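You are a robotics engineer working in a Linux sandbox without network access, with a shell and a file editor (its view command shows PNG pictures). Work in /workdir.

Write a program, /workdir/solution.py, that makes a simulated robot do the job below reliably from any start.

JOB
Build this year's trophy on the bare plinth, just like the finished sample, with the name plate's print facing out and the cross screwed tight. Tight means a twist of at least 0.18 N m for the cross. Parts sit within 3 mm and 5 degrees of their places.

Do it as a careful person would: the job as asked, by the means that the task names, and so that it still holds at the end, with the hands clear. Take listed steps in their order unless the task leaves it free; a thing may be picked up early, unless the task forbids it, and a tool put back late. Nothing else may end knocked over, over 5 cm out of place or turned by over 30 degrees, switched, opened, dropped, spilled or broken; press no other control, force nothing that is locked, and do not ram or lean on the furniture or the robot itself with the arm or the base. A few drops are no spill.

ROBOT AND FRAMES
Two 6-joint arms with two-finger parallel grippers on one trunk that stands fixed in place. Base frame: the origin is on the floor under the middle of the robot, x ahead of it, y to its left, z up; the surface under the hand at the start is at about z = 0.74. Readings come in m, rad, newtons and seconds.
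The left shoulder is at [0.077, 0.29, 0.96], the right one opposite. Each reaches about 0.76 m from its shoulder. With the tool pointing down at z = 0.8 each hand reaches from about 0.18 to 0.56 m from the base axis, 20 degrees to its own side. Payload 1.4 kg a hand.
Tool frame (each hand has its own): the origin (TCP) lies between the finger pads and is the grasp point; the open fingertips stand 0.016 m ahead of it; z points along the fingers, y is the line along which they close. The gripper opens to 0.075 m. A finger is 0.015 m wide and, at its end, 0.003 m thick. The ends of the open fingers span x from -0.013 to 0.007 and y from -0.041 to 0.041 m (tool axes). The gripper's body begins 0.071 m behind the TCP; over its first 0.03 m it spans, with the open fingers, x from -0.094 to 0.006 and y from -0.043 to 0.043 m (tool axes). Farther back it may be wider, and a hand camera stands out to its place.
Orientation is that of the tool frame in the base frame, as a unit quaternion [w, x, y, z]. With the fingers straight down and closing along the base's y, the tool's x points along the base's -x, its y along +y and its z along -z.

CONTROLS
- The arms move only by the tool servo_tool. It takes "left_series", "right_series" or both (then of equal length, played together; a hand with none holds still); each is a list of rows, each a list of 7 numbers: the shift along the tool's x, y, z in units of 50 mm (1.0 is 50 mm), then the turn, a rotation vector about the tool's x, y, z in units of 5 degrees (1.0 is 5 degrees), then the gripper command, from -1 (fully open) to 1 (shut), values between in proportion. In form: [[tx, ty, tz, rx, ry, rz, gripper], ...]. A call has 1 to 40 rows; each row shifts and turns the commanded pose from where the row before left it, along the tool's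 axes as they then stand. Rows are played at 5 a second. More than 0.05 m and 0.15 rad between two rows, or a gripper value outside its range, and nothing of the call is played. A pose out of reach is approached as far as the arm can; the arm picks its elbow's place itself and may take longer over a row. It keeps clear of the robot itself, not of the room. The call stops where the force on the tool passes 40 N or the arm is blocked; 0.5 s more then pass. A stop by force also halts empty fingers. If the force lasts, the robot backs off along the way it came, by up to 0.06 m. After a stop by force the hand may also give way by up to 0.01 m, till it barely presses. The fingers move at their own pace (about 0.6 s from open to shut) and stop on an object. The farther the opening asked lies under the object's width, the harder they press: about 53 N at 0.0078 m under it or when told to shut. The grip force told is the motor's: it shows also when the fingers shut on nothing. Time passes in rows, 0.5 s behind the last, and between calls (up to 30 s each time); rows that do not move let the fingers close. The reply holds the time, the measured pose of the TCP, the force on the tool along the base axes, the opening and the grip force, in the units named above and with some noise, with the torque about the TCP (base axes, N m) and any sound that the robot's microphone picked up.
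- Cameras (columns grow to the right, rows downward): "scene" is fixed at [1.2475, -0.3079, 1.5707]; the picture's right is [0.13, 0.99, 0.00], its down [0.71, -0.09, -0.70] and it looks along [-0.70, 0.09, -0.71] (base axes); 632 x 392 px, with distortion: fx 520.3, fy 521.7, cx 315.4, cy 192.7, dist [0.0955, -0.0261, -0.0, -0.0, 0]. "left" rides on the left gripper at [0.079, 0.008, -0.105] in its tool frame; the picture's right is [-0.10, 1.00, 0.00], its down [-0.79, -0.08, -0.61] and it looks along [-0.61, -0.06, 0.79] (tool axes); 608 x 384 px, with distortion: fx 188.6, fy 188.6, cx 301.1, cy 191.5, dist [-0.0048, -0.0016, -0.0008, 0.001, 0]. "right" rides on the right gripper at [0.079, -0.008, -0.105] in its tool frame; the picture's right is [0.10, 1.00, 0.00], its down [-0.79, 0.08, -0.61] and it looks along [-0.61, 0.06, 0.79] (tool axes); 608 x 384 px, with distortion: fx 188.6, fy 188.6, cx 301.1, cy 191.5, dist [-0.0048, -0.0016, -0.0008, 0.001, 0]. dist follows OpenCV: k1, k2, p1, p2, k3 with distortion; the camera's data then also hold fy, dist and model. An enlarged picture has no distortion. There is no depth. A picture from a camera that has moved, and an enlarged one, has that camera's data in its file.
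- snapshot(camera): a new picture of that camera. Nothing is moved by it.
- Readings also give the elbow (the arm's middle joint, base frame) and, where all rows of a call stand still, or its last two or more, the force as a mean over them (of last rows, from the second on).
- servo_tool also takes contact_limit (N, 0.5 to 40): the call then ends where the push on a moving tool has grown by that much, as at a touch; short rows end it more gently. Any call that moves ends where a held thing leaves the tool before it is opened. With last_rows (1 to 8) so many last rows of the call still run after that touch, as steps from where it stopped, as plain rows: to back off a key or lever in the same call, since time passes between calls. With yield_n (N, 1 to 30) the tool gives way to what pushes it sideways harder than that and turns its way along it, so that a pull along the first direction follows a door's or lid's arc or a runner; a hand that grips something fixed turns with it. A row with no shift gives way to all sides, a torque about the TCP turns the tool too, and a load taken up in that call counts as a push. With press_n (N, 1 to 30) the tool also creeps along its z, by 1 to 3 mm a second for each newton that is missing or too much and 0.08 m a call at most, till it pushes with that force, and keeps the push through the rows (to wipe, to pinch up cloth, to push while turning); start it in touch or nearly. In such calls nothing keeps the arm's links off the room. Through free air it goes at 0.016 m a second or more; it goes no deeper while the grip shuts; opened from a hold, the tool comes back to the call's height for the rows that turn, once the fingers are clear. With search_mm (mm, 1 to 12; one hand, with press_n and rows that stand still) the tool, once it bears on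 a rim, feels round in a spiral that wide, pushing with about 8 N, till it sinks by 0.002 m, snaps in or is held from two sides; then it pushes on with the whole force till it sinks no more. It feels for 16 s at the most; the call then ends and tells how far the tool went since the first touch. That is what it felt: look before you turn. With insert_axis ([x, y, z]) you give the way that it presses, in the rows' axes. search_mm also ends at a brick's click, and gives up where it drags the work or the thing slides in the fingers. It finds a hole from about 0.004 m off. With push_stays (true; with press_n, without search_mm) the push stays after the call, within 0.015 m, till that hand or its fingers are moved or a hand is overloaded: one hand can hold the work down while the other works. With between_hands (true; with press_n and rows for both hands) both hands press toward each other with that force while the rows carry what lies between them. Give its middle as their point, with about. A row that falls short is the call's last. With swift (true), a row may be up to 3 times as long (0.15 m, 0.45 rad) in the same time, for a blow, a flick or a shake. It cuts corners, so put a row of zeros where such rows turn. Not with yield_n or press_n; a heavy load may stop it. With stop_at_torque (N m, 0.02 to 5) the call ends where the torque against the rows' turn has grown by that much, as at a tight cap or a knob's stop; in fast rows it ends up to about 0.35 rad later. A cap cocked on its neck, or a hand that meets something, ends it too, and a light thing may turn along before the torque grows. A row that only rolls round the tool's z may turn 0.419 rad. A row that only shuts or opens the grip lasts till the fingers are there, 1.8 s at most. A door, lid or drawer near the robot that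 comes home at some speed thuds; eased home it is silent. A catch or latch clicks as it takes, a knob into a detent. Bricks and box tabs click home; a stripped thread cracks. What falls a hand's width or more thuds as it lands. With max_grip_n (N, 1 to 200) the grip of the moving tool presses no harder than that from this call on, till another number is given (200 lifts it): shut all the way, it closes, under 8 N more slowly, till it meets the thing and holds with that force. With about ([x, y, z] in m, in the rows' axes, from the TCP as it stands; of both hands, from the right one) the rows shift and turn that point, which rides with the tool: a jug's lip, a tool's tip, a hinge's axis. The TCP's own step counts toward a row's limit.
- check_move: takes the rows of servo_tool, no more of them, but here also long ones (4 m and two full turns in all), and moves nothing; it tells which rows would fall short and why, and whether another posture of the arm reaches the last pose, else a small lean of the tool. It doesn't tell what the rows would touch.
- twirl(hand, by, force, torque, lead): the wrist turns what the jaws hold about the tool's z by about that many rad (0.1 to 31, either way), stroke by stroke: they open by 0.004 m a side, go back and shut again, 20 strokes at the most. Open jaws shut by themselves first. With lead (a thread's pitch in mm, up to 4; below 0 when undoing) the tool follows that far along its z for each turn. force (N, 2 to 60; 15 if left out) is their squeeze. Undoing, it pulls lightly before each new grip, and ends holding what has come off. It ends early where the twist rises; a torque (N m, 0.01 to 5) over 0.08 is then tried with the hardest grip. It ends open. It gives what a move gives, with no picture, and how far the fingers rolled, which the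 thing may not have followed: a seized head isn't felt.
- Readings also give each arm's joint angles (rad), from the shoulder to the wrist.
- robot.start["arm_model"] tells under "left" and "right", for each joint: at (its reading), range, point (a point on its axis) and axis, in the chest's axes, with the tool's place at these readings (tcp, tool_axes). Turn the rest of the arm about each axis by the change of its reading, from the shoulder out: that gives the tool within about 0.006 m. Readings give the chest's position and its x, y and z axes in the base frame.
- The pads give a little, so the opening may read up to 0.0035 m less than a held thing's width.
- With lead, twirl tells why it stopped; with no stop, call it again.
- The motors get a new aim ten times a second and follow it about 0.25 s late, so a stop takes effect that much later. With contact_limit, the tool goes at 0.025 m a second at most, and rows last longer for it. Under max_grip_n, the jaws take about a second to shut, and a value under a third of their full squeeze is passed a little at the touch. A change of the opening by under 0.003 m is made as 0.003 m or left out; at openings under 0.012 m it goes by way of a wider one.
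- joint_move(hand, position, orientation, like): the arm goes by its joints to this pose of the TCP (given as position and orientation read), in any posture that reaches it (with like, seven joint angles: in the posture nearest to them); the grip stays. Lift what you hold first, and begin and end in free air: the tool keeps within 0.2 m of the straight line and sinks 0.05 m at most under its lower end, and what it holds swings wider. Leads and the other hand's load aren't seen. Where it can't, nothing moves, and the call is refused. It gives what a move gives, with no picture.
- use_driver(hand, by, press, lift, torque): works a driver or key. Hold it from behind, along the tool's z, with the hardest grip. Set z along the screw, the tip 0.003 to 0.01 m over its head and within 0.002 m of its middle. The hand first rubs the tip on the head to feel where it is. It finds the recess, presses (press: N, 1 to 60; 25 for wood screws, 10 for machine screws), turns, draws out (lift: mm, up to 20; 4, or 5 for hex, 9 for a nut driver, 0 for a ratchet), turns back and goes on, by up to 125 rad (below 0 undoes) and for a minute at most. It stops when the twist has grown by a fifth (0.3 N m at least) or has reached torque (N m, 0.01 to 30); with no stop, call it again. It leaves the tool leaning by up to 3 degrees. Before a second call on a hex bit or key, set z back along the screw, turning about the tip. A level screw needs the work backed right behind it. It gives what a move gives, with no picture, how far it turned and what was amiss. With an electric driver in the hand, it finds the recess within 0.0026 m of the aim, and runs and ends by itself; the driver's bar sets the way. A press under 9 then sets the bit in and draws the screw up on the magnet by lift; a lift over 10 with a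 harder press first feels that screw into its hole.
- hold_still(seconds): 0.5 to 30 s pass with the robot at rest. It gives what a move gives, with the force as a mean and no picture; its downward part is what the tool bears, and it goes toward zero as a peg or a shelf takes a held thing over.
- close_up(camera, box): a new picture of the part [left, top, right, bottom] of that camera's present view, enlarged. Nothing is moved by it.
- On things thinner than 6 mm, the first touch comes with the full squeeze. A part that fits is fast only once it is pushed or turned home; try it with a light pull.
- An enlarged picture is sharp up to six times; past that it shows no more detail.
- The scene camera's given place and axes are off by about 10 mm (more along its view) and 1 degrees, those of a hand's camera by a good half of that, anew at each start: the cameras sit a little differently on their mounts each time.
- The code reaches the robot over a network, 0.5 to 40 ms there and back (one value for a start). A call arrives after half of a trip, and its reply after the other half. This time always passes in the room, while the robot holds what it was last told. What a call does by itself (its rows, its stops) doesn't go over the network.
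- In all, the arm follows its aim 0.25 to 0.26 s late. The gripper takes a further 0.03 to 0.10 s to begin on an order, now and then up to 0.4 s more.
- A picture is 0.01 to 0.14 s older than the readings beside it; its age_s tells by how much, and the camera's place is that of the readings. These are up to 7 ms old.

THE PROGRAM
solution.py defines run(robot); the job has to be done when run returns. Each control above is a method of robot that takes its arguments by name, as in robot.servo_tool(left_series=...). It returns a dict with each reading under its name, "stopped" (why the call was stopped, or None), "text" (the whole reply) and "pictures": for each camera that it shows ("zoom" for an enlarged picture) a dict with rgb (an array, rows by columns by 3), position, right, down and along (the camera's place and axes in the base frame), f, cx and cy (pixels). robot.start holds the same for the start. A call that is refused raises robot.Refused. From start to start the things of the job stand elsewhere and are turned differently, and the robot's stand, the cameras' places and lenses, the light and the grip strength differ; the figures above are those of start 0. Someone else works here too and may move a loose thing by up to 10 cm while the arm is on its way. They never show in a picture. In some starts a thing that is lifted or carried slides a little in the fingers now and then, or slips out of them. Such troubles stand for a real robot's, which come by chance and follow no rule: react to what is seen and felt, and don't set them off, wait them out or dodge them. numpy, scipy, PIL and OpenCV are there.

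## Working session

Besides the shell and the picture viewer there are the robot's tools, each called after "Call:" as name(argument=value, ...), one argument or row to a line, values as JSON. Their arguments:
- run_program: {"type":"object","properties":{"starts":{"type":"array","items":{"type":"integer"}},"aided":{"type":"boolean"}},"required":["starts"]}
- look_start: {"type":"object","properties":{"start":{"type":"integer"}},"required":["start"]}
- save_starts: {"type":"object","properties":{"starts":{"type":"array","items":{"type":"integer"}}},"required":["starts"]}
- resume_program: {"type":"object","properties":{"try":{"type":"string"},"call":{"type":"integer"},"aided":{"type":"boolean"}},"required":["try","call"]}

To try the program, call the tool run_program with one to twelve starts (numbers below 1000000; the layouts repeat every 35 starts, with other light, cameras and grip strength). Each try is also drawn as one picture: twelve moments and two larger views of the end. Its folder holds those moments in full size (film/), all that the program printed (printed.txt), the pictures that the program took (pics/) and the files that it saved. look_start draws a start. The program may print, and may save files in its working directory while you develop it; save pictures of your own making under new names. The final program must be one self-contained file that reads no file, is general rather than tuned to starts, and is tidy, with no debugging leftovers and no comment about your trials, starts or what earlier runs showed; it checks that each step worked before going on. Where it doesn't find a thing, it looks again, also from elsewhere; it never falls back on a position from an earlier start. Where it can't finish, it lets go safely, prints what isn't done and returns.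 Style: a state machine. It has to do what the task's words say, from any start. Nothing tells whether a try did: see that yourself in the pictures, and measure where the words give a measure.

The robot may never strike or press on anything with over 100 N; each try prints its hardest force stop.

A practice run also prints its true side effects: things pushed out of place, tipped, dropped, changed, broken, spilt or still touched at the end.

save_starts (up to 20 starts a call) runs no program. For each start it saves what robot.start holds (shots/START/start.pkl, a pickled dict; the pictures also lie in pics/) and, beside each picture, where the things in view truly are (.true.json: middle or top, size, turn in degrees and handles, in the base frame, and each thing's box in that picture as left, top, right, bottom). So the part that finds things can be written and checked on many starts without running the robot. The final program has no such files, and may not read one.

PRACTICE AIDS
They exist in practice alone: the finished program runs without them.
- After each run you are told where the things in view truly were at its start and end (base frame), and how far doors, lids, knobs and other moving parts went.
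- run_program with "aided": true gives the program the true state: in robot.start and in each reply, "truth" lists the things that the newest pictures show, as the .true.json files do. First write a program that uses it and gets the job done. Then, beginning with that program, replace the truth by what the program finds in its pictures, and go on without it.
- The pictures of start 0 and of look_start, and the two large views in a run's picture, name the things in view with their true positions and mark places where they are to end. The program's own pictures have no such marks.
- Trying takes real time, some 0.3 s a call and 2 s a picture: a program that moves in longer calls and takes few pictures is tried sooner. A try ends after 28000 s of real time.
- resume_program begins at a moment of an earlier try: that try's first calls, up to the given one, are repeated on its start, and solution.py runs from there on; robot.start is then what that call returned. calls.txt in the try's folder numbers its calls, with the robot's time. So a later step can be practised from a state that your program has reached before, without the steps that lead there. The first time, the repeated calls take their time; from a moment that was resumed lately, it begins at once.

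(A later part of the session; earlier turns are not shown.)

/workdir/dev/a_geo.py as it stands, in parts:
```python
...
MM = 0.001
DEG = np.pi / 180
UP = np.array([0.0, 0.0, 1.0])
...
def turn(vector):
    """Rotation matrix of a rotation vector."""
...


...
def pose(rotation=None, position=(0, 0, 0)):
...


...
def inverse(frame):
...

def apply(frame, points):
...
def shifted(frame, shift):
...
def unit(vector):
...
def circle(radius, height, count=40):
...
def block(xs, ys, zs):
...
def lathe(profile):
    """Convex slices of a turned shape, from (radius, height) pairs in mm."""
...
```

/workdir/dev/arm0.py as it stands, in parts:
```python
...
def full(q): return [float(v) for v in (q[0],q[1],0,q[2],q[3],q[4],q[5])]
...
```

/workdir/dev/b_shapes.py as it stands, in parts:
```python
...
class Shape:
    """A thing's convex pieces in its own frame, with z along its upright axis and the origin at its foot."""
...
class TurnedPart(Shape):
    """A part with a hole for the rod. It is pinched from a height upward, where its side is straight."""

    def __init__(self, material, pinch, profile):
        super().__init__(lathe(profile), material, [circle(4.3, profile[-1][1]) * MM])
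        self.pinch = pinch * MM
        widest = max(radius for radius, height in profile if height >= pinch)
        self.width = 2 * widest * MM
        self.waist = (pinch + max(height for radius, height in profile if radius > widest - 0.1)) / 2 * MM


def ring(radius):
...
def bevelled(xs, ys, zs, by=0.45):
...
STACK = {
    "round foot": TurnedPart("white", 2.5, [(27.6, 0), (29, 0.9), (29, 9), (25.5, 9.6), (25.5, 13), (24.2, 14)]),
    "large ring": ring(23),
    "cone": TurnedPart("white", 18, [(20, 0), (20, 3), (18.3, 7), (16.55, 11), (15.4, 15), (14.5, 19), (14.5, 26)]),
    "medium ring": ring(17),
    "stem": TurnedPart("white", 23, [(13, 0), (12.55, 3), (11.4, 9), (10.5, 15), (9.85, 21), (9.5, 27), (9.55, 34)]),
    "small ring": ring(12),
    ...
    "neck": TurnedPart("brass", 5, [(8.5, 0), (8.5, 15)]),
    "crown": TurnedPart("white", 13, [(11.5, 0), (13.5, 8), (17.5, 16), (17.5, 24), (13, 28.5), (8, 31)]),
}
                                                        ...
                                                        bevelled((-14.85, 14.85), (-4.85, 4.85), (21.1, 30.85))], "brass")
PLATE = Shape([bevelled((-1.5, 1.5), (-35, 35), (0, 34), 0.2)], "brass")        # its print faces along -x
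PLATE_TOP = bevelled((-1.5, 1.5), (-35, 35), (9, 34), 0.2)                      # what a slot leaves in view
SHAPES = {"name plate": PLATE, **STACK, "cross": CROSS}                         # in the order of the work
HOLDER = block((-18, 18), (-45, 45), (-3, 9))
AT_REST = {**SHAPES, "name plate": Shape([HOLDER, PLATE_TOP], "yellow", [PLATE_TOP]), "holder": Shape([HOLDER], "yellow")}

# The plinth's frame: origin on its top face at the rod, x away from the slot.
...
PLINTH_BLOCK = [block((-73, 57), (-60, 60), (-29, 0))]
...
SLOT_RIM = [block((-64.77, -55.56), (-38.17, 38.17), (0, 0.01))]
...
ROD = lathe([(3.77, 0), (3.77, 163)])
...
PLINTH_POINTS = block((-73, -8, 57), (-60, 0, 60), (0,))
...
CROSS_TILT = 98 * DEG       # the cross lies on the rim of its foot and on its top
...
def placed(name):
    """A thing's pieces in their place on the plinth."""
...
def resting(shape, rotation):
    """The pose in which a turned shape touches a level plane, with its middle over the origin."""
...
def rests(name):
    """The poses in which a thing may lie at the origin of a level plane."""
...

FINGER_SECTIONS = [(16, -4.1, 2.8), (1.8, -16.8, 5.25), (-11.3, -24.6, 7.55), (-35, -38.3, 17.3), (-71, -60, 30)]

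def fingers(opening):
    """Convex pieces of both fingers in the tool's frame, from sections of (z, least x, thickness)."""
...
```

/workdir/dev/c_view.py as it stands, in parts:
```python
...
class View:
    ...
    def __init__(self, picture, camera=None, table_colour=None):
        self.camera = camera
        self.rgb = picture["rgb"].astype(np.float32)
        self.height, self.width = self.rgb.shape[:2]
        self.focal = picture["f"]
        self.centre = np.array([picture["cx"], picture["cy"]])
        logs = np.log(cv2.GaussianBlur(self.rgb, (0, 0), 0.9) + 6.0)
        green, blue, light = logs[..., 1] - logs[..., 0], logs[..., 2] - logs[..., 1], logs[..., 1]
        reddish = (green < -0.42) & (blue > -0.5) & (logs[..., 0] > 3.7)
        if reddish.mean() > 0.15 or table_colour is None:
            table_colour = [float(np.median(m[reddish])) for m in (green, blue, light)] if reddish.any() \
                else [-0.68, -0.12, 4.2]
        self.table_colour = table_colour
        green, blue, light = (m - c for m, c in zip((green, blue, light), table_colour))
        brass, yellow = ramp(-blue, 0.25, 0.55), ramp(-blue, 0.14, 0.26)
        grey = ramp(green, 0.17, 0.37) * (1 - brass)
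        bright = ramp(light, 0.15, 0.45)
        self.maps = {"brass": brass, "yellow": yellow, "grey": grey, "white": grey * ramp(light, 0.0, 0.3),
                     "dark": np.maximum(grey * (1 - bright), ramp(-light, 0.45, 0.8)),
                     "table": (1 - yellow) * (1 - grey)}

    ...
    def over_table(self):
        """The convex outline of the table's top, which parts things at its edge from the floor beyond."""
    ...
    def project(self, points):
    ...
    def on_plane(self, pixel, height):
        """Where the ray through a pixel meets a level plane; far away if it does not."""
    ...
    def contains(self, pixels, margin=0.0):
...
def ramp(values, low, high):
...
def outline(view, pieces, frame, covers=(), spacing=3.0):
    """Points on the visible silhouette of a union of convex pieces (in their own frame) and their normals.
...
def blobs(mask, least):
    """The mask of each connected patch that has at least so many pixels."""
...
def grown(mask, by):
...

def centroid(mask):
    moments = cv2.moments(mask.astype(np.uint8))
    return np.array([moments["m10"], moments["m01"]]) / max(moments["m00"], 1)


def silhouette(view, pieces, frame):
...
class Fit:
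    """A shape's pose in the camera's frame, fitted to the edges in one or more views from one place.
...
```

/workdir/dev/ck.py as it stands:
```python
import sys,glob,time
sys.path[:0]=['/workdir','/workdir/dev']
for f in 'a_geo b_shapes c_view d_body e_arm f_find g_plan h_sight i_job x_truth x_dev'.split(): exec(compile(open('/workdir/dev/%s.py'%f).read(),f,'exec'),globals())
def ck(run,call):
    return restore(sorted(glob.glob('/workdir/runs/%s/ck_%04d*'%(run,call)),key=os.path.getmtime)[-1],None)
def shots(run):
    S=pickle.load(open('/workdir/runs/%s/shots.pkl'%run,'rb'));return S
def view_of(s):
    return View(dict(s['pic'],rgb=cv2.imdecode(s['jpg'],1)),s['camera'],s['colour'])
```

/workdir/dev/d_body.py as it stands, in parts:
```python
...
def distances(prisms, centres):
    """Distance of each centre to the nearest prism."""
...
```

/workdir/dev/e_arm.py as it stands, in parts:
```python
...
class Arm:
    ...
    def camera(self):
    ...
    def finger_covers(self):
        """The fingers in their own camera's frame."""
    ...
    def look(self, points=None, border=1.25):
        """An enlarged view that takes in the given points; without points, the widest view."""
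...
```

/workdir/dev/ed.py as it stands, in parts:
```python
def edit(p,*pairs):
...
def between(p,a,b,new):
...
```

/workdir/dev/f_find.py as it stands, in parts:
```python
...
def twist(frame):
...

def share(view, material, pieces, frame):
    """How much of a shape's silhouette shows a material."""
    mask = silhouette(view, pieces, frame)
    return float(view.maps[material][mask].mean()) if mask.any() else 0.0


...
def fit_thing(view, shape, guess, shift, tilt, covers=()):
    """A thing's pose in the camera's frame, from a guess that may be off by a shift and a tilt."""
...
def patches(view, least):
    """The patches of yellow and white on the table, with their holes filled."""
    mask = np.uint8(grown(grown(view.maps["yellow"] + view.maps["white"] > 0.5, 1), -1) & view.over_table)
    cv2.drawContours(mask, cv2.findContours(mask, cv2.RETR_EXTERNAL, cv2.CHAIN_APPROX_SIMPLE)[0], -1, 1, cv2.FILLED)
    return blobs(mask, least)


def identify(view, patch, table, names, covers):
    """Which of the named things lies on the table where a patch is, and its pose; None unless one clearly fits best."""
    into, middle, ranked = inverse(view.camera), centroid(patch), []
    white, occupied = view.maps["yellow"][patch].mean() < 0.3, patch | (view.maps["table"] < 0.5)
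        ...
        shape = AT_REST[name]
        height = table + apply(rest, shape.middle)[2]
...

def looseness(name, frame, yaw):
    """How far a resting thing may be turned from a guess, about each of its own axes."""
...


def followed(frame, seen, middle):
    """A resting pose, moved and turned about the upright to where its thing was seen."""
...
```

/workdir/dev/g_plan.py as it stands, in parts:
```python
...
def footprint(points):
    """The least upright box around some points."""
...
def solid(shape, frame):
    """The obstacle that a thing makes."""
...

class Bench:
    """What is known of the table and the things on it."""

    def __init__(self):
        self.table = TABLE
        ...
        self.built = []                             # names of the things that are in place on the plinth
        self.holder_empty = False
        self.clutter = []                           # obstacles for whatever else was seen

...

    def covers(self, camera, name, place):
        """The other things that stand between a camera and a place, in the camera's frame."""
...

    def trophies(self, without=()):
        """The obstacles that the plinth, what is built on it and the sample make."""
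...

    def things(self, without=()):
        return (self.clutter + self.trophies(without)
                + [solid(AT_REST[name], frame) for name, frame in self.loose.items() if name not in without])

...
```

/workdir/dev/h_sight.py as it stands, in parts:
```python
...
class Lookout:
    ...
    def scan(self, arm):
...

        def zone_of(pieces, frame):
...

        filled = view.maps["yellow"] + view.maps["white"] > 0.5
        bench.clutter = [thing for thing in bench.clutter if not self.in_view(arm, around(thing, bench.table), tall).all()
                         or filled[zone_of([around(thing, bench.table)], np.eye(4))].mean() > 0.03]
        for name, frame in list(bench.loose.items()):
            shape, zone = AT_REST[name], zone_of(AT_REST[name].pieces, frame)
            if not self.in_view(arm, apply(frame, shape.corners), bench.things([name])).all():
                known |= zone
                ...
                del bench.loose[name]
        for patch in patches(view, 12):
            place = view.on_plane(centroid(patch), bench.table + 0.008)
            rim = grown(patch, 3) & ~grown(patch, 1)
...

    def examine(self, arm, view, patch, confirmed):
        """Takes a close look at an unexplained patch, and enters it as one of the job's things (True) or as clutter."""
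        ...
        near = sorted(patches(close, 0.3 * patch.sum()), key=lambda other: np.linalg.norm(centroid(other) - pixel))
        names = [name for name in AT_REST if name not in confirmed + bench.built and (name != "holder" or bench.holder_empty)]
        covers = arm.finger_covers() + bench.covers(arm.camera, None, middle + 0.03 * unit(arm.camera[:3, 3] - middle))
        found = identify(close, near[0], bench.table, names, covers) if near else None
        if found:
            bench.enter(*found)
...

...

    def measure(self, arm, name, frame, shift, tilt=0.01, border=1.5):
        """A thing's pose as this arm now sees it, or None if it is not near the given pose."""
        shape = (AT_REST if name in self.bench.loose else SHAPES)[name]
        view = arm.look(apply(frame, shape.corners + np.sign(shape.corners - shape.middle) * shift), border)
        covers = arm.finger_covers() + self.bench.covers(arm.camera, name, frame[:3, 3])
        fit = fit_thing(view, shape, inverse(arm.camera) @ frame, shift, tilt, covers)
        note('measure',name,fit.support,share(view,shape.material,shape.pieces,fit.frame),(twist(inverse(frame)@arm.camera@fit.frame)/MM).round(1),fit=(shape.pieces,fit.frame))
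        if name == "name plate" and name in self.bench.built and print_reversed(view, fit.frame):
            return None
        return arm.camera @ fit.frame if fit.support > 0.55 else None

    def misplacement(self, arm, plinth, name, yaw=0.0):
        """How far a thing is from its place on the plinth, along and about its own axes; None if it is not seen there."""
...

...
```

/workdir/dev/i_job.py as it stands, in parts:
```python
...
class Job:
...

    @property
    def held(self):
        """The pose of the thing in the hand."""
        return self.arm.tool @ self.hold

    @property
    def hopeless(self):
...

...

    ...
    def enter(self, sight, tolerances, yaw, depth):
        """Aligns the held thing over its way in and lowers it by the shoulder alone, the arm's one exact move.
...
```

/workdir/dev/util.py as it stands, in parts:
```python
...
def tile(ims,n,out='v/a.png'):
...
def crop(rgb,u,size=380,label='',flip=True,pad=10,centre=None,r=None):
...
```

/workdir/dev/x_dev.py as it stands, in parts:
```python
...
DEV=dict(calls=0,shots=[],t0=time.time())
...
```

View /workdir/v/a.png

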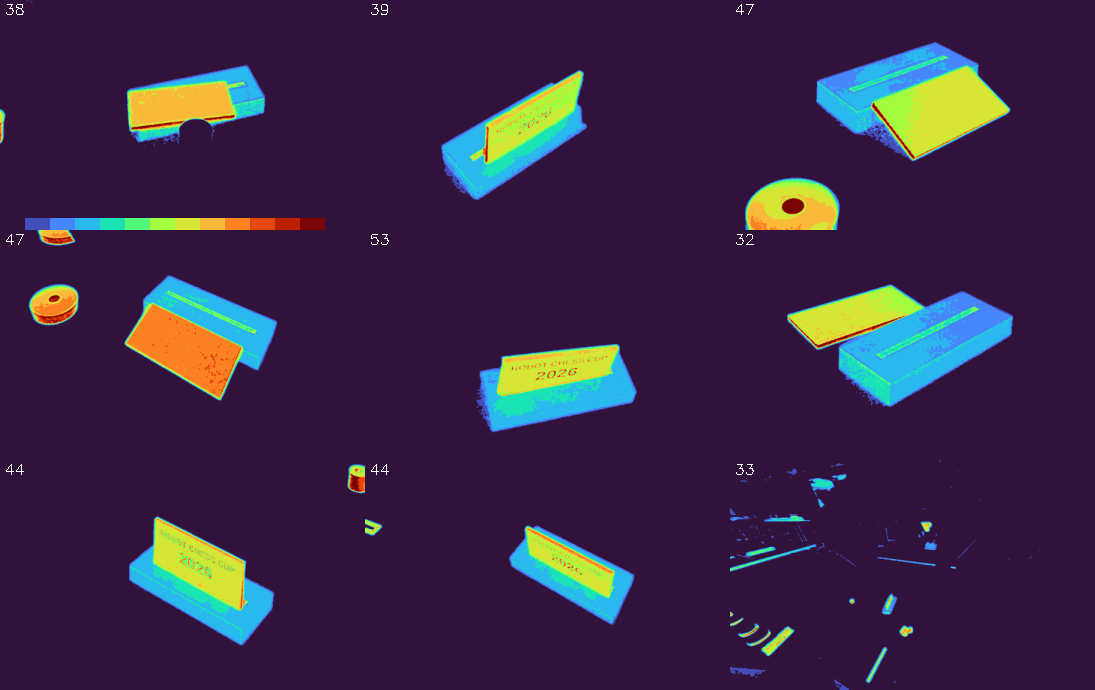

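```bash
cd /workdir; cat dev/ed.py; cat > /tmp/p1.py <<'E'
import sys;sys.path[:0]=['/workdir/dev']
from ed import *
edit('b_shapes',
('''    """A part with a hole for the rod. It is pinched from a height upward, where its side is straight."""

    def __init__(self, material, pinch, profile):
        super().__init__(lathe(profile), material, [circle(4.3, profile[-1][1]) * MM])
        self.pinch = pinch * MM
''','''    """A part with a hole for the rod. It is pinched from a height upward, where its side is straight.

    tilts: the angles from upright, in degrees, at which it may lie after a fall.
    """

    def __init__(self, material, pinch, profile, tilts=(90,)):
        super().__init__(lathe(profile), material, [circle(4.3, profile[-1][1]) * MM])
        self.pinch, self.tilts = pinch * MM, tilts
        self.belly = max(height * MM for radius, height in profile if radius * MM > self.radius - 0.0001)
'''),
('''(25.5, 13), (24.2, 14)]),''','''(25.5, 13), (24.2, 14)], (90, 180)),'''),
('''    "cone": TurnedPart("white", 18, [(20, 0), (20, 3), (18.3, 7), (16.55, 11), (15.4, 15), (14.5, 19), (14.5, 26)]),''',
'''    "cone": TurnedPart("white", 18, [(20, 0), (20, 3), (18.3, 7), (16.55, 11), (15.4, 15), (14.5, 19), (14.5, 26)], (103.4, 180)),'''),
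('''(9.5, 27), (9.55, 34)]),''','''(9.5, 27), (9.55, 34)], (95.8, 180)),'''),
('''(13, 28.5), (8, 31)]),''','''(13, 28.5), (8, 31)], (69.4, 90, 135, 180)),'''),
('''PLATE = Shape([bevelled((-1.5, 1.5), (-35, 35), (0, 34), 0.2)], "brass")        # its print faces along -x''',
'''PLATE = Shape([bevelled((-1.5, 1.5), (-35, 35), (0, 34), 0.2)], "gold")         # its print faces along -x'''),
('''AT_REST = {**SHAPES, "name plate": Shape([HOLDER, PLATE_TOP], "yellow", [PLATE_TOP]), "holder": Shape([HOLDER], "yellow")}''',
'''AT_REST = {**SHAPES, "name plate": Shape([HOLDER, PLATE_TOP], "yellow", [PLATE_TOP]),
           "holder": Shape([block((0, side), (-45, 45), (-3, 9)) for side in (-18, 18)], "yellow")}'''),
('''FINGER_SECTIONS =''','''def falls(name):
    """The same for a thing that has fallen, and may be tipped over or lean on something."""
    if name == "name plate":
        angles = [(0, 0), (0, 25), (0, 50), (0, 70), (0, 90), (10, 0), (90, 0), (90, 35), (90, 60), (90, 78)]
    elif name == "cross":
        angles = [(0, 0), (CROSS_TILT / DEG, 0), (0, 75), (0, 130)]
    else:
        angles = [(tilt, 0) for tilt in (0, 20, *STACK[name].tilts)]
    return [resting(SHAPES[name], turn(yaw * UP) @ turn([0, pitch * DEG, 0]) @ turn([roll * DEG, 0, 0]))
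            for roll, pitch in angles for yaw in np.arange(0, 360, 360 if name in STACK and roll % 180 == 0 else 15) * DEG]


FINGER_SECTIONS ='''))
edit('c_view',('''self.maps = {"brass": brass, "yellow": yellow, "grey": grey, "white": grey * ramp(light, 0.0, 0.3),
                     "dark"''','''self.maps = {"yellow": yellow, "brass": brass, "gold": ramp(-blue, 0.48, 0.62),     # gold is brass, but never wood
                     "grey": grey, "white": grey * ramp(light, 0.0, 0.3),
                     "dark"'''))
between('f_find','def identify(','def looseness(','''def overlap(mask, patch, occupied):
    """How well a silhouette matches a patch; it may also reach over other occupied pixels."""
    return np.count_nonzero(mask & occupied) / max(np.count_nonzero(mask | patch), 1)


def laid_over(view, patch, occupied, shape, rest, floor):
    """Moves a resting pose over a floor to where its silhouette covers a patch. Returns how well it does, and that pose."""
    into, height = inverse(view.camera), floor + apply(rest, shape.middle)[2]
    place = view.on_plane(centroid(patch), height)
    frame = shifted(rest, (*place[:2], floor))
    mask = silhouette(view, shape.pieces, into @ frame)
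    if not 0.4 < np.count_nonzero(mask) / np.count_nonzero(patch) < 2.5:
        return 0.0, frame
    for _ in range(1 if view.over_table[mask].all() else 4):
        frame = shifted(frame, place - view.on_plane(centroid(mask & view.over_table), height))
        mask = silhouette(view, shape.pieces, into @ frame)
    return overlap(mask, patch, occupied), frame


def slid_to(view, frame, point, height):
    """Moves a pose along the line of sight until one of its points is at a height."""
    point = apply(frame, point)
    return shifted(frame, view.on_plane(view.project(apply(inverse(view.camera), point)), height) - point)


def identify(view, patch, table, shapes, covers):
    """Which of the named shapes lies on the table where a patch is, and its pose; None unless one clearly fits best."""
    into, white, occupied = inverse(view.camera), view.maps["yellow"][patch].mean() < 0.3, patch | (view.maps["table"] < 0.5)
    ranked = [(*laid_over(view, patch, occupied, shape, rest, table), name)
              for name, shape in shapes.items() if (shape.material == "white") == white for rest in rests(name)]
    found, tried = {}, Counter()
    for match, frame, name in sorted(ranked, key=lambda guess: -guess[0]):
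        if match > 0 and tried[name] < 3 and tried.total() < 6:
            tried[name] += 1
            fit = fit_thing(view, shapes[name], into @ frame, 0.004, looseness(name, frame, 0.1), covers)
            score = min(overlap(silhouette(view, shapes[name].pieces, fit.frame), patch, occupied), fit.support)
            if name not in found or score > found[name][0]:
                found[name] = score, name, frame, view.camera @ fit.frame
    best = sorted(found.values(), key=lambda guess: -guess[0])
    if best: note('identify',[(f[1],round(float(f[0]),2)) for f in best[:2]],fit=(AT_REST[best[0][1]].pieces,into@best[0][3]))
    if not best or best[0][0] < max([0.75] + [guess[0] + 0.1 for guess in best[1:]]):
        return None
    _, name, frame, seen = best[0]
    if name == "name plate":
        seen = seen @ plate_flip(view, into @ seen)
    middle = shapes[name].middle
    return name, slid_to(view, followed(frame, seen, middle), middle, apply(frame, middle)[2])


def fit_fallen(view, patch, name, floors, covers_of):
    """The pose of a fallen thing that lies anyhow on one of the floors where a patch is; None unless it fits well."""
    shape, into, fits = SHAPES[name], inverse(view.camera), []
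    ranked = sorted((laid_over(view, patch, patch, shape, rest, floor) for rest in falls(name) for floor in floors),
                    key=lambda guess: -guess[0])
    tried = []
    for match, frame in ranked:
        if match < 0.45 or len(tried) > 11:
            break
        if sum(abs(frame[2, 2] - other[2, 2]) < 0.01 for other in tried) < 3:
            tried.append(frame)
            seen = Fit([(view, shape.pieces, shape.material, covers_of(frame))], into @ frame, [0.005] * 3 + [0.15] * 3, (24, 16, 8)).frame
            covers = covers_of(view.camera @ seen)
            fit = fit_thing(view, shape, seen, 0.004, 0.1, covers)
            shown = ~silhouette(view, covers, np.eye(4))
            mask, frame = silhouette(view, shape.pieces, fit.frame), view.camera @ fit.frame
            lowest = shape.points[np.argmin(shape.points @ frame[2, :3])]
            floor = min(floors, key=lambda floor: abs(floor - apply(frame, lowest)[2]))
            if abs(floor - apply(frame, lowest)[2]) < 0.008 and np.count_nonzero(mask & shown) > 0.55 * np.count_nonzero(mask):
                fits.append((fit.support + overlap(mask & shown, patch & shown, patch) - 0.2 * fit.error, slid_to(view, frame, lowest, floor), fit))
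    if not fits:
        return None
    score, frame, fit = max(fits, key=lambda found: found[0])
    note('fallen',name,score,fit.support,fit.error,[round(float(f[0]),2) for f in fits],frame[:3,3],frame[2,:3],fit=(shape.pieces,fit.frame))
    if score < 1.5:
        return None
    return frame @ plate_flip(view, fit.frame) if name == "name plate" else frame


def plate_flip(view, frame):
    """The half turn about its middle, if any, that puts a fitted plate's print on the right face and right way up.

    Only the upper line of the print reaches out to both sides.
    """
    eye = apply(inverse(frame), (0, 0, 0))
    along, up = np.meshgrid(np.linspace(-32, 32, 193), np.linspace(2, 32, 91))
    pixels = view.project(apply(frame, np.stack([np.full(up.shape, 1.5 * np.sign(eye[0])), along, up], -1) * MM))
    red, yellow = (cv2.remap(image, *np.float32(pixels).transpose(2, 0, 1), cv2.INTER_LINEAR)
                   for image in (view.rgb[..., 0], view.maps["yellow"]))
    strokes = cv2.morphologyEx(np.log(red + 6), cv2.MORPH_BLACKHAT, np.ones((1, 9))) > 0.15
    bands = [(np.abs(along) > 15) & (np.abs(up - height) < 3) for height in (27, 7)]
    upper, lower = (strokes[band].mean() for band in bands)
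    legible = abs(eye[0]) * view.focal / (eye @ eye) > 1200 and view.contains(pixels).all()
    printed = max(upper, lower) > 0.1
    blank = max(upper, lower) < 0.01 and min(yellow[band].mean() for band in bands) > 0.8
    note('print',abs(eye[0]) * view.focal / (eye @ eye),np.sign(eye[0]),legible,upper,lower,min(yellow[band].mean() for band in bands))
    reverse, invert = legible and (printed if eye[0] > 0 else blank), legible and printed and lower > 2 * upper
    rotation = turn(np.pi * reverse * UP) @ turn([np.pi * invert, 0, 0])
    return pose(rotation, PLATE.middle - rotation @ PLATE.middle)


''')
edit('g_plan',
('''        self.holder_empty = False
''','''        self.fallen = set()                         # names of the things that may lie anyhow
        self.shapes = dict(AT_REST)                 # what each looks like on the table
'''),
('''    @property
    def grid(self):''','''    @property
    def holder_empty(self):
        return self.shapes["name plate"] is PLATE

    @property
    def grid(self):'''),
('''[solid(AT_REST[name], frame) for name''','''[solid(self.shapes[name], frame) for name'''))
between('g_plan','    def covers(','    def trophies(','''    def covers(self, camera, name, points):
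        """The other things that may hide some points from a camera, in the camera's frame."""
        solids = [(frame, piece) for other, frame in self.loose.items() if other != name
                  for piece in (self.shapes[other].pieces if other == "holder" else [self.shapes[other].points])]
        solids += [(self.plinth, np.vstack(placed(other))) for other in self.built
                   if other != name and (name not in self.built or other == "name plate")]
        if name not in self.built:
            solids += [(self.plinth, piece) for piece in PLINTH_BLOCK + ROD]
        solids = [apply(inverse(camera) @ frame, piece) for frame, piece in solids
                  if in_front(piece, apply(inverse(frame), points), apply(inverse(frame), camera[:3, 3]))]
        return [piece for piece in solids if piece[:, 2].min() > 0.005]

    def floors(self, place):
        """The obstacles on which a thing that has fallen near a place may lie: the holder and the plinth."""
        found = [footprint(apply(self.plinth, PLINTH_POINTS))]
        if "holder" in self.loose:
            found.append(footprint(apply(self.loose["holder"], HOLDER)))
        return [floor for floor in found if distances([floor], np.r_[place[:2], self.table]) < 0.04]

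''')
edit('g_plan',('''class Bench:''','''def in_front(piece, points, eye):
    """Is the eye on a piece's side of that face of its box which parts it best from some points?"""
    faces = np.r_[np.eye(3), -np.eye(3)]
    extents = np.max(piece @ faces.T, 0)
    best = np.argmax(np.min(points @ faces.T, 0) - extents)
    return faces[best] @ eye < extents[best]


class Bench:'''))
edit('h_sight',
('''            shape, zone = AT_REST[name], zone_of(AT_REST[name].pieces, frame)
''','''            shape, zone = bench.shapes[name], zone_of(bench.shapes[name].pieces, frame)
'''),
('''        for patch in patches(view, 12):
''','''        for name in sorted(bench.fallen.difference(bench.loose, bench.built)):
            if self.look_for(arm, view, name):
                known |= zone_of(SHAPES[name].pieces, bench.loose[name])
        for patch in patches(view, 12):
'''),
('''    def examine(''','''    def unexplained(self, view, name):
        """The patches of a thing's material that are none of the other known things."""
        bench, material = self.bench, "white" if SHAPES[name].material == "white" else "gold"
        pieces = [apply(frame, bench.shapes[other].points) for other, frame in bench.loose.items() if other != "holder"]
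        for plinth, names in ((bench.plinth, bench.built), (bench.sample, SHAPES)):
            if plinth is not None:
                pieces += [apply(plinth, piece) for piece in SLOT_RIM + [np.vstack(placed(other)) for other in names]]
        seen = [piece for piece in (apply(inverse(view.camera), piece) for piece in pieces) if piece[:, 2].min() > 0.005]
        size = round(view.focal * 0.004)
        mask = (view.maps[material] > 0.5) & view.over_table & ~grown(silhouette(view, seen, np.eye(4)), size // 2 + 1)
        return [filled(blob) for blob in blobs(grown(grown(mask, -(size // 2)), size // 2), 8 * size ** 2)]

    def look_for(self, arm, view, name):
        """Takes a close look at whatever might be a fallen thing, nearest to where it was first. True if it is found."""
        bench, eye = self.bench, arm.camera[:3, 3]
        places = [view.on_plane(centroid(patch), bench.table + 0.012) for patch in self.unexplained(view, name)]
        places = [place for place in places if self.legible(eye, place)]
        for place in sorted(places, key=lambda place: np.linalg.norm(place - bench.last_seen.get(name, bench.plinth)[:3, 3]))[:4]:
            close = arm.look(place + block((-40, 40), (-40, 40), (-12, 20)))
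            pixel = close.project(apply(inverse(arm.camera), place))
            floors = [bench.table] + [floor[2] for floor in bench.floors(place)]
            for patch in sorted(self.unexplained(close, name), key=lambda patch: np.linalg.norm(centroid(patch) - pixel))[:1]:
                frame = fit_fallen(close, patch, name, floors, lambda frame: self.covers(arm, name, frame))
                if frame is not None:
                    bench.enter(name, frame)
                    return True
        return False

    def covers(self, arm, name, frame):
        """All that may hide a thing from an arm's camera."""
        fingers_seen = [apply(inverse(arm.camera) @ arm.other.tool, piece) for piece in fingers(arm.other.opening)]
        near = np.linalg.norm((arm.other.tool - frame)[:3, 3]) < 0.06
        return arm.finger_covers() + fingers_seen * int(near) + self.bench.covers(arm.camera, name, apply(frame, SHAPES[name].corners))

    def examine('''),
('''        names = [name for name in AT_REST if name not in confirmed + bench.built and (name != "holder" or bench.holder_empty)]
        covers = arm.finger_covers() + bench.covers(arm.camera, None, middle + 0.03 * unit(arm.camera[:3, 3] - middle))
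        found = identify(close, near[0], bench.table, names, covers) if near else None
''','''        ruled_out = {*confirmed, *bench.built, *bench.fallen, "name plate" if bench.holder_empty else "holder"}
        shapes = {name: shape for name, shape in AT_REST.items() if name not in ruled_out}
        covers = arm.finger_covers() + bench.covers(arm.camera, None, [middle + 0.03 * unit(arm.camera[:3, 3] - middle)])
        found = identify(close, near[0], bench.table, shapes, covers) if near else None
'''),
('''        filled = view.maps["yellow"] + view.maps["white"] > 0.5
''','''        taken = view.maps["yellow"] + view.maps["white"] > 0.5
'''),('or filled[zone_of','or taken[zone_of'))
between('h_sight','    def measure(','    def misplacement(','''    def measure(self, arm, name, frame, shift, tilt=0.01, border=1.5):
        """A thing's pose as this arm now sees it, or None if it is not near the given pose."""
        shape = (self.bench.shapes if name in self.bench.loose else SHAPES)[name]
        view = arm.look(apply(frame, shape.corners + np.sign(shape.corners - shape.middle) * shift), border)
        covers = self.covers(arm, name, frame)
        fit = fit_thing(view, shape, inverse(arm.camera) @ frame, shift, tilt, covers)
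        note('measure',name,fit.support,share(view,shape.material,shape.pieces,fit.frame,covers),(twist(inverse(frame)@arm.camera@fit.frame)/MM).round(1),fit=(shape.pieces,fit.frame))
        if fit.support < 0.55 or share(view, shape.material, shape.pieces, fit.frame, covers) < 0.5:
            return None
        return arm.camera @ fit.frame @ (plate_flip(view, fit.frame) if shape is PLATE else np.eye(4))

''')
edit('f_find',('''def share(view, material, pieces, frame):
    """How much of a shape's silhouette shows a material."""
    mask = silhouette(view, pieces, frame)
''','''def share(view, material, pieces, frame, covers=()):
    """How much of a shape's uncovered silhouette shows a material."""
    mask = silhouette(view, pieces, frame) & ~silhouette(view, covers, np.eye(4))
'''),
('''    mask = np.uint8(grown(grown(view.maps["yellow"] + view.maps["white"] > 0.5, 1), -1) & view.over_table)
    cv2.drawContours(mask, cv2.findContours(mask, cv2.RETR_EXTERNAL, cv2.CHAIN_APPROX_SIMPLE)[0], -1, 1, cv2.FILLED)
    return blobs(mask, least)
''','''    return blobs(filled(grown(grown(view.maps["yellow"] + view.maps["white"] > 0.5, 1), -1) & view.over_table), least)
'''))
edit('c_view',('''def centroid(''','''def filled(mask):
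    """A mask without its holes."""
    mask = np.uint8(mask)
    return cv2.drawContours(mask, cv2.findContours(mask, cv2.RETR_EXTERNAL, cv2.CHAIN_APPROX_SIMPLE)[0], -1, 1, cv2.FILLED) > 0


def centroid('''))
E
python3 /tmp/p1.py
cat >> dev/x_dev.py <<'E'
_restore=restore
def restore(path,robot):
    J=_restore(path,robot);d=J.bench.__dict__
    if 'shapes' not in d: d['shapes']=dict(AT_REST);d['fallen']=set();d['shapes'].update({'name plate':PLATE} if d.pop('holder_empty') else {})
    else: d['shapes']={**AT_REST,**({'name plate':PLATE} if len(d['shapes']['name plate'].pieces)==1 else {})}
    return J
E
cat > dev/t60.py <<'E'
from ck import *
from util import tile,crop
ims=[];NOTE=[]
def note(*a,**k): NOTE.append((a,k))
for s in sys.argv[1:]:
    run='045_start'+s;J=restore(glob.glob('runs/%s/ck_*DROPPED*'%run)[0],None);c0=DEV['calls'];T=DEV['T']['name plate'];B=J.bench;L=J.lookout;n='name plate'
    for x in [x for x in shots(run) if x['call']>c0][1::2]:
        v=view_of(x);A=J.arm;A.links=x['links'];A.opening=x['w'];t=time.time();NOTE.clear()
        place=np.array(T['centre'])+[0,0,B.table-.74];px=v.project(apply(inverse(v.camera),place))
        P=sorted(L.unexplained(v,n),key=lambda p:np.linalg.norm(centroid(p)-px))[:1]
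        f=fit_fallen(v,P[0],n,[B.table]+[q[2] for q in B.floors(place)],lambda f:L.covers(A,n,f)) if P else None
        a=[q for q in NOTE if q[0][0]=='fallen'];p=[q[0][1:] for q in NOTE if q[0][0]=='print']
        print(s,'tilt',T['tilt'],'%.1fs'%(time.time()-t),'None' if f is None else ((apply(f,PLATE.middle)-place)/MM).round(0).tolist()+[round(np.arccos(f[2,2])/DEG)],a and np.round(a[0][0][2:5],2),a and a[0][0][5][:6],p and np.round(p[0],2))
        if a:
            pcs,G=a[0][1]['fit'];u=v.project(apply(G,outline(v,pcs,G,spacing=8)[0]));ims.append(crop(v.rgb,u,200,s+(' X' if f is None else '')))
tile(ims,7)
E
OMP_NUM_THREADS=1 python3 dev/t60.py 29 30 32 33 34 36 38 39 44 47 53
```

```text
def edit(p,*pairs):
    p='/workdir/dev/'+p+'.py';s=open(p).read()
    for a,b in pairs:
        assert s.count(a)==1,(p,a,s.count(a))
        s=s.replace(a,b)
    open(p,'w').write(s)
def between(p,a,b,new):
    p='/workdir/dev/'+p+'.py';s=open(p).read();i=s.index(a);j=s.index(b,i) if b else len(s);open(p,'w').write(s[:i]+new+s[j:])
127[-1] fallen name plate 1.72 0.87 0.39 [1.71, 1.71, 1.69, 1.69, 1.72, 1.3, 1.01, 1.68, 0.84, 1.29, 0.74, 0.78] [ 0.6279 -0.311   0.7389] [-0.9979 -0.0061 -0.0639]
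127[-1] print 1321.46 -1.00 True 0.00 0.00 1.0
29 tilt 90 0.9s [21.0, 8.0, 2.0, 94] [] [] []
127[-1] fallen name plate 1.62 0.82 0.43 [1.59, 1.62, 1.27, 1.4, 1.6, 1.54, 1.16, 0.83, 1.16, 1.09, 0.79, 0.76] [ 0.6257 -0.3099  0.7383] [-0.9992 -0.0379 -0.0122]
127[-1] print 882.88 -1.00 False 0.00 0.00 1.0
29 tilt 90 0.8s [19.0, 9.0, 2.0, 91] [] [] []
127[-1] fallen name plate 1.91 1.00 0.20 [1.91, 1.91, 1.91, 1.67, 1.47, 1.91, 1.91, 0.76, 1.45, 0.71, 0.71, 0.62] [ 0.6229 -0.3129  0.7376] [-0.9995 -0.0309  0.0062]
127[-1] print 1770.65 -1.00 True 0.00 0.00 1.0
29 tilt 90 0.8s [16.0, 6.0, 2.0, 90] [] [] []
127[-1] fallen name plate 1.68 0.85 0.34 [1.68, 1.67, 1.67, 1.66, 1.67, 1.1, 1.1, 1.1, 1.08, 0.75, 0.87, 1.02] [ 0.6284 -0.3451  0.7388] [-0.9986  0.0143 -0.0516]
127[-1] print 1191.13 -1.00 False 0.00 0.00 1.0
29 tilt 90 0.8s [15.0, 8.0, 2.0, 93] [] [] []
127[-1] fallen name plate 1.60 0.96 0.26 [1.12, 1.27, 1.6, 0.99, 1.36, 1.2, 1.23, 1.2, 0.82, 0.67] [ 0.6327 -0.3449  0.737 ] [-0.9975 -0.0121  0.0694]
127[-1] print 1084.12 -1.00 False 0.00 0.00 1.0
29 tilt 90 0.7s [19.0, 8.0, 2.0, 86] [] [] []
145[-1] fallen name plate 1.73 0.94 0.31 [1.65, 1.65, 1.44, 1.73, 0.97, 1.61, 0.79, 0.83, 0.88, 0.87, 0.84, 1.29] [0.4458 0.1911 0.7396] [ 0.0192 -0.0093  0.9998]
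145[-1] print 630.21 -1.00 False 0.01 0.00 1.0
30 tilt 0 1.0s [4.0, -9.0, 0.0, 1] [] [] []
145[-1] fallen name plate 1.89 0.99 0.20 [1.88, 1.88, 1.45, 1.87, 1.81, 1.47, 0.84, 1.28, 1.23, 1.48, 1.46, 1.89] [0.443  0.1944 0.7394] [ 0.0012 -0.005   1.    ]
145[-1] print 854.47 -1.00 False 0.20 0.00 1.0
30 tilt 0 1.0s [2.0, -5.0, 0.0, 0] [] [] []
145[-1] fallen name plate 1.88 1.00 0.21 [1.88, 1.88, 1.66, 1.26, 1.7, 0.74, 1.17, 1.15, 1.14, 1.0, 1.69, 0.69] [0.4415 0.1921 0.7395] [-0.     0.006  1.   ]
145[-1] print 836.45 1.00 False 0.18 0.00 1.0
30 tilt 0 0.8s [1.0, -8.0, 0.0, 0] [] [] []
145[-1] fallen name plate 1.87 0.95 0.23 [1.87, 1.87, 1.48, 1.75, 1.48, 1.23, 1.84, 1.64, 1.47, 1.46, 1.35, 1.87] [0.4417 0.1921 0.7395] [0.0078 0.0064 0.9999]
145[-1] print 1861.53 1.00 True 0.30 0.00 1.0
30 tilt 0 0.8s [1.0, -8.0, 0.0, 1] [] [] []
145[-1] fallen name plate 1.88 0.99 0.20 [1.88, 1.88, 1.88, 1.57, 1.01, 1.88, 0.65, 1.19, 1.12, 0.77, 0.87, 1.41] [0.443  0.1932 0.7393] [-0.0005 -0.0018  1.    ]
145[-1] print 1181.01 -1.00 False 0.25 0.00 1.0
30 tilt 0 0.8s [2.0, -7.0, 0.0, 0] [] [] []
131[-1] fallen name plate 1.87 1.00 0.26 [1.87, 1.84, 1.71, 1.58, 1.58, 1.56, 1.63, 1.62, 1.52, 1.62, 1.32, 1.68] [ 0.6397 -0.3103  0.7389] [-0.9975  0.0009 -0.0713]
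131[-1] print 1498.41 -1.00 True 0.00 0.00 1.0
32 tilt 90 1.1s [29.0, 15.0, 2.0, 94] [] [] []
131[-1] fallen name plate 1.89 1.00 0.13 [1.38, 1.43, 1.89, 1.33, 1.37, 1.67, 1.62, 1.32, 1.32, 1.38, 0.82, 1.44] [ 0.6377 -0.3105  0.7367] [-1.      0.0015 -0.0055]
131[-1] print 1041.35 -1.00 False 0.00 0.00 1.0
32 tilt 90 1.0s [27.0, 15.0, 1.0, 90] [] [] []
131[-1] fallen name plate 1.83 0.96 0.25 [1.83, 1.82, 1.66, 1.22, 1.75, 1.13, 1.3, 1.74, 1.39, 0.85] [ 0.6348 -0.3122  0.7373] [-0.9991  0.0235  0.036 ]
131[-1] print 1561.86 -1.00 True 0.00 0.00 1.0
32 tilt 90 1.0s [24.0, 14.0, 2.0, 88] [] [] []
131[-1] fallen name plate 1.90 1.00 0.28 [1.9, 1.9, 1.32, 1.34, 1.37, 1.22, 1.83, 1.83, 1.35, 0.66, 0.66, 0.76] [ 0.6662 -0.3147  0.7382] [-0.9993  0.0245 -0.0272]
131[-1] print 1322.56 -1.00 True 0.00 0.00 1.0
32 tilt 90 1.0s [21.0, 12.0, 2.0, 92] [] [] []
131[-1] fallen name plate 1.93 1.00 0.15 [1.93, 1.93, 1.47, 1.58, 1.31, 1.59, 1.77, 1.8, 1.69, 1.45] [ 0.6347 -0.3122  0.7368] [-1.      0.0075 -0.0015]
131[-1] print 1939.22 -1.00 True 0.00 0.00 1.0
32 tilt 90 1.0s [24.0, 14.0, 1.0, 90] [] [] []
34 tilt 90 0.1s None [] [] []
133[-1] fallen name plate 1.76 0.95 0.33 [1.76, 1.72, 1.75, 1.66, 1.31, 1.31, 1.28, 1.3, 1.25, 1.25, 1.61, 0.89] [ 0.4261 -0.3077  0.7415] [-0.9982 -0.0098 -0.0585]
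133[-1] print 1232.05 -1.00 True 0.20 0.00 1.0
34 tilt 90 0.8s [6.0, -17.0, 2.0, 93] [] [] []
34 tilt 90 0.1s None [] [] []
133[-1] fallen name plate 1.85 0.99 0.15 [1.85, 1.81, 1.85, 1.26, 1.26, 1.4, 1.19, 1.72, 1.23, 1.64, 1.27, 1.23] [ 0.4247 -0.3096  0.7409] [-0.9993 -0.0206 -0.0311]
133[-1] print 1849.79 -1.00 True 0.25 0.00 1.0
34 tilt 90 0.9s [5.0, -19.0, 2.0, 92] [] [] []
34 tilt 90 0.1s None [] [] []
131[-1] fallen name plate 1.71 0.85 0.35 [1.65, 1.63, 1.71, 1.65, 1.2, 1.67, 1.65, 1.19, 1.17, 1.19, 0.71, 0.9] [ 0.4811 -0.1122  0.742 ] [-0.9993 -0.0344  0.0123]
131[-1] print 1139.30 -1.00 False 0.00 0.00 1.0
36 tilt 90 0.9s [1.0, -4.0, 2.0, 89] [] [] []
131[-1] fallen name plate 1.89 0.98 0.21 [1.89, 1.89, 1.89, 1.89, 1.89, 1.47, 0.84, 0.79, 0.79, 0.91, 0.6, 0.61] [ 0.5172 -0.1105  0.7417] [-0.9997 -0.0231  0.0068]
131[-1] print 1539.78 -1.00 True 0.00 0.00 1.0
36 tilt 90 0.9s [3.0, -3.0, 1.0, 90] [] [] []
36 tilt 90 0.1s None [] [] []
131[-1] fallen name plate 1.90 1.00 0.20 [1.9, 1.9, 1.39, 1.9, 1.9, 1.33, 1.01, 0.65, 0.84, 0.65, 0.78, 0.78] [ 0.4808 -0.111   0.7413] [-0.9999  0.0101 -0.0026]
131[-1] print 1279.83 -1.00 True 0.00 0.00 1.0
36 tilt 90 0.8s [1.0, -3.0, 1.0, 90] [] [] []
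123[-1] fallen name plate 1.91 1.00 0.17 [1.91, 1.91, 1.71, 1.72, 1.72, 1.73, 1.72, 1.55, 1.62] [ 0.4921 -0.4323  0.7529] [-0.9999  0.0074  0.0075]
123[-1] print 1218.50 -1.00 True 0.00 0.00 1.0
38 tilt 90 1.0s [-2.0, -4.0, 1.0, 90] [] [] []
123[-1] fallen name plate 1.92 0.99 0.17 [1.92, 1.92, 1.6, 1.6, 1.57, 1.65, 1.48, 1.62, 1.91] [ 0.5003 -0.433   0.7531] [-0.9999 -0.0004 -0.0127]
123[-1] print 1231.20 -1.00 True 0.00 0.00 1.0
38 tilt 90 1.0s [7.0, -5.0, 1.0, 91] [] [] []
123[-1] fallen name plate 1.89 1.00 0.23 [1.89, 1.89, 1.89, 1.73, 1.09, 1.89, 1.68, 1.13, 1.73, 0.97] [ 0.4628 -0.4246  0.7558] [-0.9971 -0.0199 -0.074 ]
123[-1] print 1733.26 -1.00 True 0.00 0.00 1.0
38 tilt 90 1.0s [2.0, -3.0, 3.0, 94] [] [] []
123[-1] fallen name plate 1.89 1.00 0.23 [1.89, 1.89, 1.89, 1.88, 1.89, 1.45, 1.55, 0.85, 0.75, 0.72, 0.76] [ 0.4967 -0.4303  0.7534] [-0.9998 -0.0198 -0.0024]
123[-1] print 1512.67 -1.00 True 0.00 0.00 1.0
38 tilt 90 1.0s [3.0, -2.0, 2.0, 90] [] [] []
38 tilt 90 0.2s None [] [] []
128[-1] fallen name plate 1.88 0.99 0.10 [1.88, 1.88, 1.75, 1.86, 1.84, 1.86, 1.52, 1.48, 1.65, 1.58, 1.49, 1.52] [ 0.537  -0.2499  0.7402] [-0.0095  0.0161  0.9998]
128[-1] print 1469.23 1.00 True 0.17 0.00 1.0
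39 tilt 0 1.0s [7.0, -1.0, -11.0, 1] [] [] []
128[-1] fallen name plate 1.85 0.95 0.30 [1.84, 1.85, 1.85, 1.73, 1.77, 1.66, 1.55, 1.85, 1.7, 1.62, 1.68, 1.67] [ 0.5216 -0.2492  0.7515] [-0.0031  0.0082  1.    ]
128[-1] print 1584.09 1.00 True 0.24 0.00 1.0
39 tilt 0 1.0s [-8.0, -0.0, -0.0, 1] [] [] []
128[-1] fallen name plate 1.89 1.00 0.25 [1.82, 1.85, 1.89, 1.36, 1.33, 1.83, 1.35, 1.43, 1.45, 1.42] [ 0.5213 -0.2485  0.7515] [-0.0003  0.007   1.    ]
128[-1] print 1109.63 -1.00 False 0.16 0.00 1.0
39 tilt 0 1.0s [-9.0, 0.0, -0.0, 0] [] [] []
128[-1] fallen name plate 1.35 0.73 0.41 [1.25, 1.27, 1.35] [ 0.5239 -0.2497  0.7445] [0.0074 0.1389 0.9903]
39 tilt 0 0.4s None [] [] []
128[-1] fallen name plate 1.88 0.99 0.33 [1.87, 1.87, 1.88, 1.87, 1.63, 1.87, 1.87, 1.69, 1.64, 1.65, 1.87, 1.64] [ 0.5231 -0.2496  0.7514] [0.0018 0.0062 1.    ]
128[-1] print 1812.86 -1.00 True 0.27 0.00 1.0
39 tilt 0 1.0s [-7.0, -1.0, -0.0, 0] [] [] []
117[-1] fallen name plate 1.90 0.99 0.27 [1.9, 1.86, 1.88, 1.88, 1.73, 1.46, 1.4, 1.53, 1.54, 1.59] [ 0.5643 -0.1915  0.7371] [0.0596 0.0409 0.9974]
117[-1] print 1328.24 -1.00 True 0.27 0.00 1.0
44 tilt 0 1.1s [17.0, 2.0, -11.0, 4] [] [] []
117[-1] fallen name plate 1.86 0.99 0.35 [1.82, 1.86, 1.85, 1.85, 1.57, 1.51, 1.86, 1.16, 1.26, 1.55, 1.51, 0.99] [ 0.5504 -0.1982  0.7487] [-0.0168 -0.0121  0.9998]
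117[-1] print 549.84 1.00 False 0.12 0.00 1.0
44 tilt 0 1.0s [4.0, -4.0, 1.0, 1] [] [] []
117[-1] fallen name plate 1.90 0.98 0.22 [1.84, 1.84, 1.52, 1.82, 1.9, 1.38, 1.47, 1.43, 1.34, 1.41, 1.35, 1.03] [ 0.5602 -0.2129  0.7369] [-0.0594  0.0349  0.9976]
117[-1] print 1619.33 1.00 True 0.29 0.00 1.0
44 tilt 0 1.0s [13.0, -18.0, -11.0, 4] [] [] []
117[-1] fallen name plate 1.59 0.93 0.37 [1.34, 1.16, 1.59, 1.59, 1.41, 1.31, 1.34, 1.05, 1.16, 0.66] [ 0.545  -0.2025  0.7488] [-0.0071  0.0164  0.9998]
117[-1] print 738.38 1.00 False 0.11 0.00 1.0
44 tilt 0 1.0s [-1.0, -8.0, 1.0, 1] [] [] []
117[-1] fallen name plate 1.88 0.99 0.40 [1.88, 1.72, 1.87, 1.87, 1.78, 1.57, 1.76, 1.57, 1.6, 1.63, 1.17] [ 0.5455 -0.1992  0.7485] [-0.0042 -0.0068  1.    ]
117[-1] print 805.63 1.00 False 0.22 0.00 1.0
44 tilt 0 1.0s [-1.0, -5.0, 1.0, 0] [] [] []
142[-1] fallen name plate 1.89 1.00 0.31 [1.89, 1.89, 1.89, 1.65, 1.89, 1.55, 1.58, 1.2, 1.48, 1.49, 1.63, 1.88] [ 0.3674 -0.2518  0.745 ] [-0.9527 -0.024   0.3029]
142[-1] print 2429.65 -1.00 True 0.00 0.00 1.0
47 tilt 111 1.2s [-17.0, -13.0, 0.0, 72] [] [] []
142[-1] fallen name plate 1.92 1.00 0.23 [1.92, 1.84, 1.92, 1.66, 1.67, 1.92, 1.65, 1.92, 1.66, 1.59, 1.55, 1.56] [ 0.3703 -0.2534  0.7442] [-0.9337 -0.0005  0.3582]
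142[-1] print 1955.85 -1.00 True 0.00 0.00 1.0
47 tilt 111 1.0s [-14.0, -14.0, 0.0, 69] [] [] []
142[-1] fallen name plate 1.90 0.99 0.24 [1.9, 1.9, 1.53, 1.9, 1.64, 1.58, 1.62, 1.24, 1.24, 1.24, 1.56, 0.86] [ 0.3668 -0.2516  0.745 ] [-0.9446 -0.0254  0.3273]
142[-1] print 2041.30 -1.00 True 0.00 0.00 1.0
47 tilt 111 1.0s [-17.0, -13.0, 1.0, 71] [] [] []
142[-1] fallen name plate 1.88 0.99 0.36 [1.87, 1.87, 1.72, 1.72, 1.77, 1.87, 1.58, 1.72, 1.49, 1.88, 1.12, 1.46] [ 0.3688 -0.2516  0.7444] [-0.9577  0.005   0.2877]
142[-1] print 2147.79 -1.00 True 0.00 0.00 1.0
47 tilt 111 1.0s [-15.0, -12.0, -1.0, 73] [] [] []
142[-1] fallen name plate 1.91 0.99 0.33 [1.9, 1.91, 1.77, 1.9, 1.64, 1.81, 1.8, 1.9, 1.91, 1.65, 1.51, 1.4] [ 0.3656 -0.2512  0.745 ] [-0.9419  0.0245  0.335 ]
142[-1] print 2198.49 -1.00 True 0.00 0.00 1.0
47 tilt 111 1.0s [-18.0, -12.0, 1.0, 70] [] [] []
138[-1] fallen name plate 1.91 1.00 0.22 [1.86, 1.86, 1.55, 1.86, 1.53, 1.91, 1.36, 1.37, 1.4, 0.98, 1.11, 1.0] [ 0.5268 -0.4702  0.7458] [-0.0062 -0.1214  0.9926]
138[-1] print 916.61 1.00 False 0.10 0.00 1.0
53 tilt 8 1.0s [-16.0, -8.0, -3.0, 7] [] [] []
138[-1] fallen name plate 1.86 0.96 0.25 [1.86, 1.86, 1.86, 1.49, 1.26, 1.54, 1.16, 0.92, 1.26, 1.0, 0.94, 1.07] [ 0.5267 -0.47    0.7457] [-0.0053 -0.1197  0.9928]
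138[-1] print 935.89 1.00 False 0.10 0.00 1.0
53 tilt 8 1.0s [-16.0, -8.0, -3.0, 7] [] [] []
138[-1] fallen name plate 1.92 0.98 0.18 [1.92, 1.92, 1.57, 1.91, 1.58, 1.49, 1.3, 1.7, 1.3, 1.42, 1.35, 1.79] [ 0.5255 -0.47    0.7455] [-0.037  -0.1109  0.9931]
138[-1] print 1216.08 1.00 True 0.20 0.00 1.0
53 tilt 8 1.0s [-18.0, -8.0, -3.0, 7] [] [] []
138[-1] fallen name plate 1.93 1.00 0.24 [1.56, 1.93, 1.93, 1.57, 1.92, 1.6, 1.65, 1.42, 1.93, 1.35, 1.29, 1.74] [ 0.5257 -0.4695  0.7464] [0.0165 0.1393 0.9901]
138[-1] print 1418.99 -1.00 True 0.24 0.00 1.0
53 tilt 8 0.9s [-17.0, -8.0, -2.0, 8] [] [] []
138[-1] fallen name plate 1.43 0.92 0.32 [1.05, 1.05, 1.43] [ 0.519  -0.4621  0.747 ] [0.0046 0.1548 0.9879]
53 tilt 8 0.3s None [] [] []Traceback (most recent call last):
  File "/workdir/dev/t60.py", line 16, in <module>
    tile(ims,7)
    ~~~~^^^^^^^
  File "/workdir/dev/util.py", line 7, in tile
    ims=list(ims);H=max(i.shape[0] for i in ims);W=max(i.shape[1] for i in ims)
                    ~~~^^^^^^^^^^^^^^^^^^^^^^^^^
ValueError: max() iterable argument is empty
```

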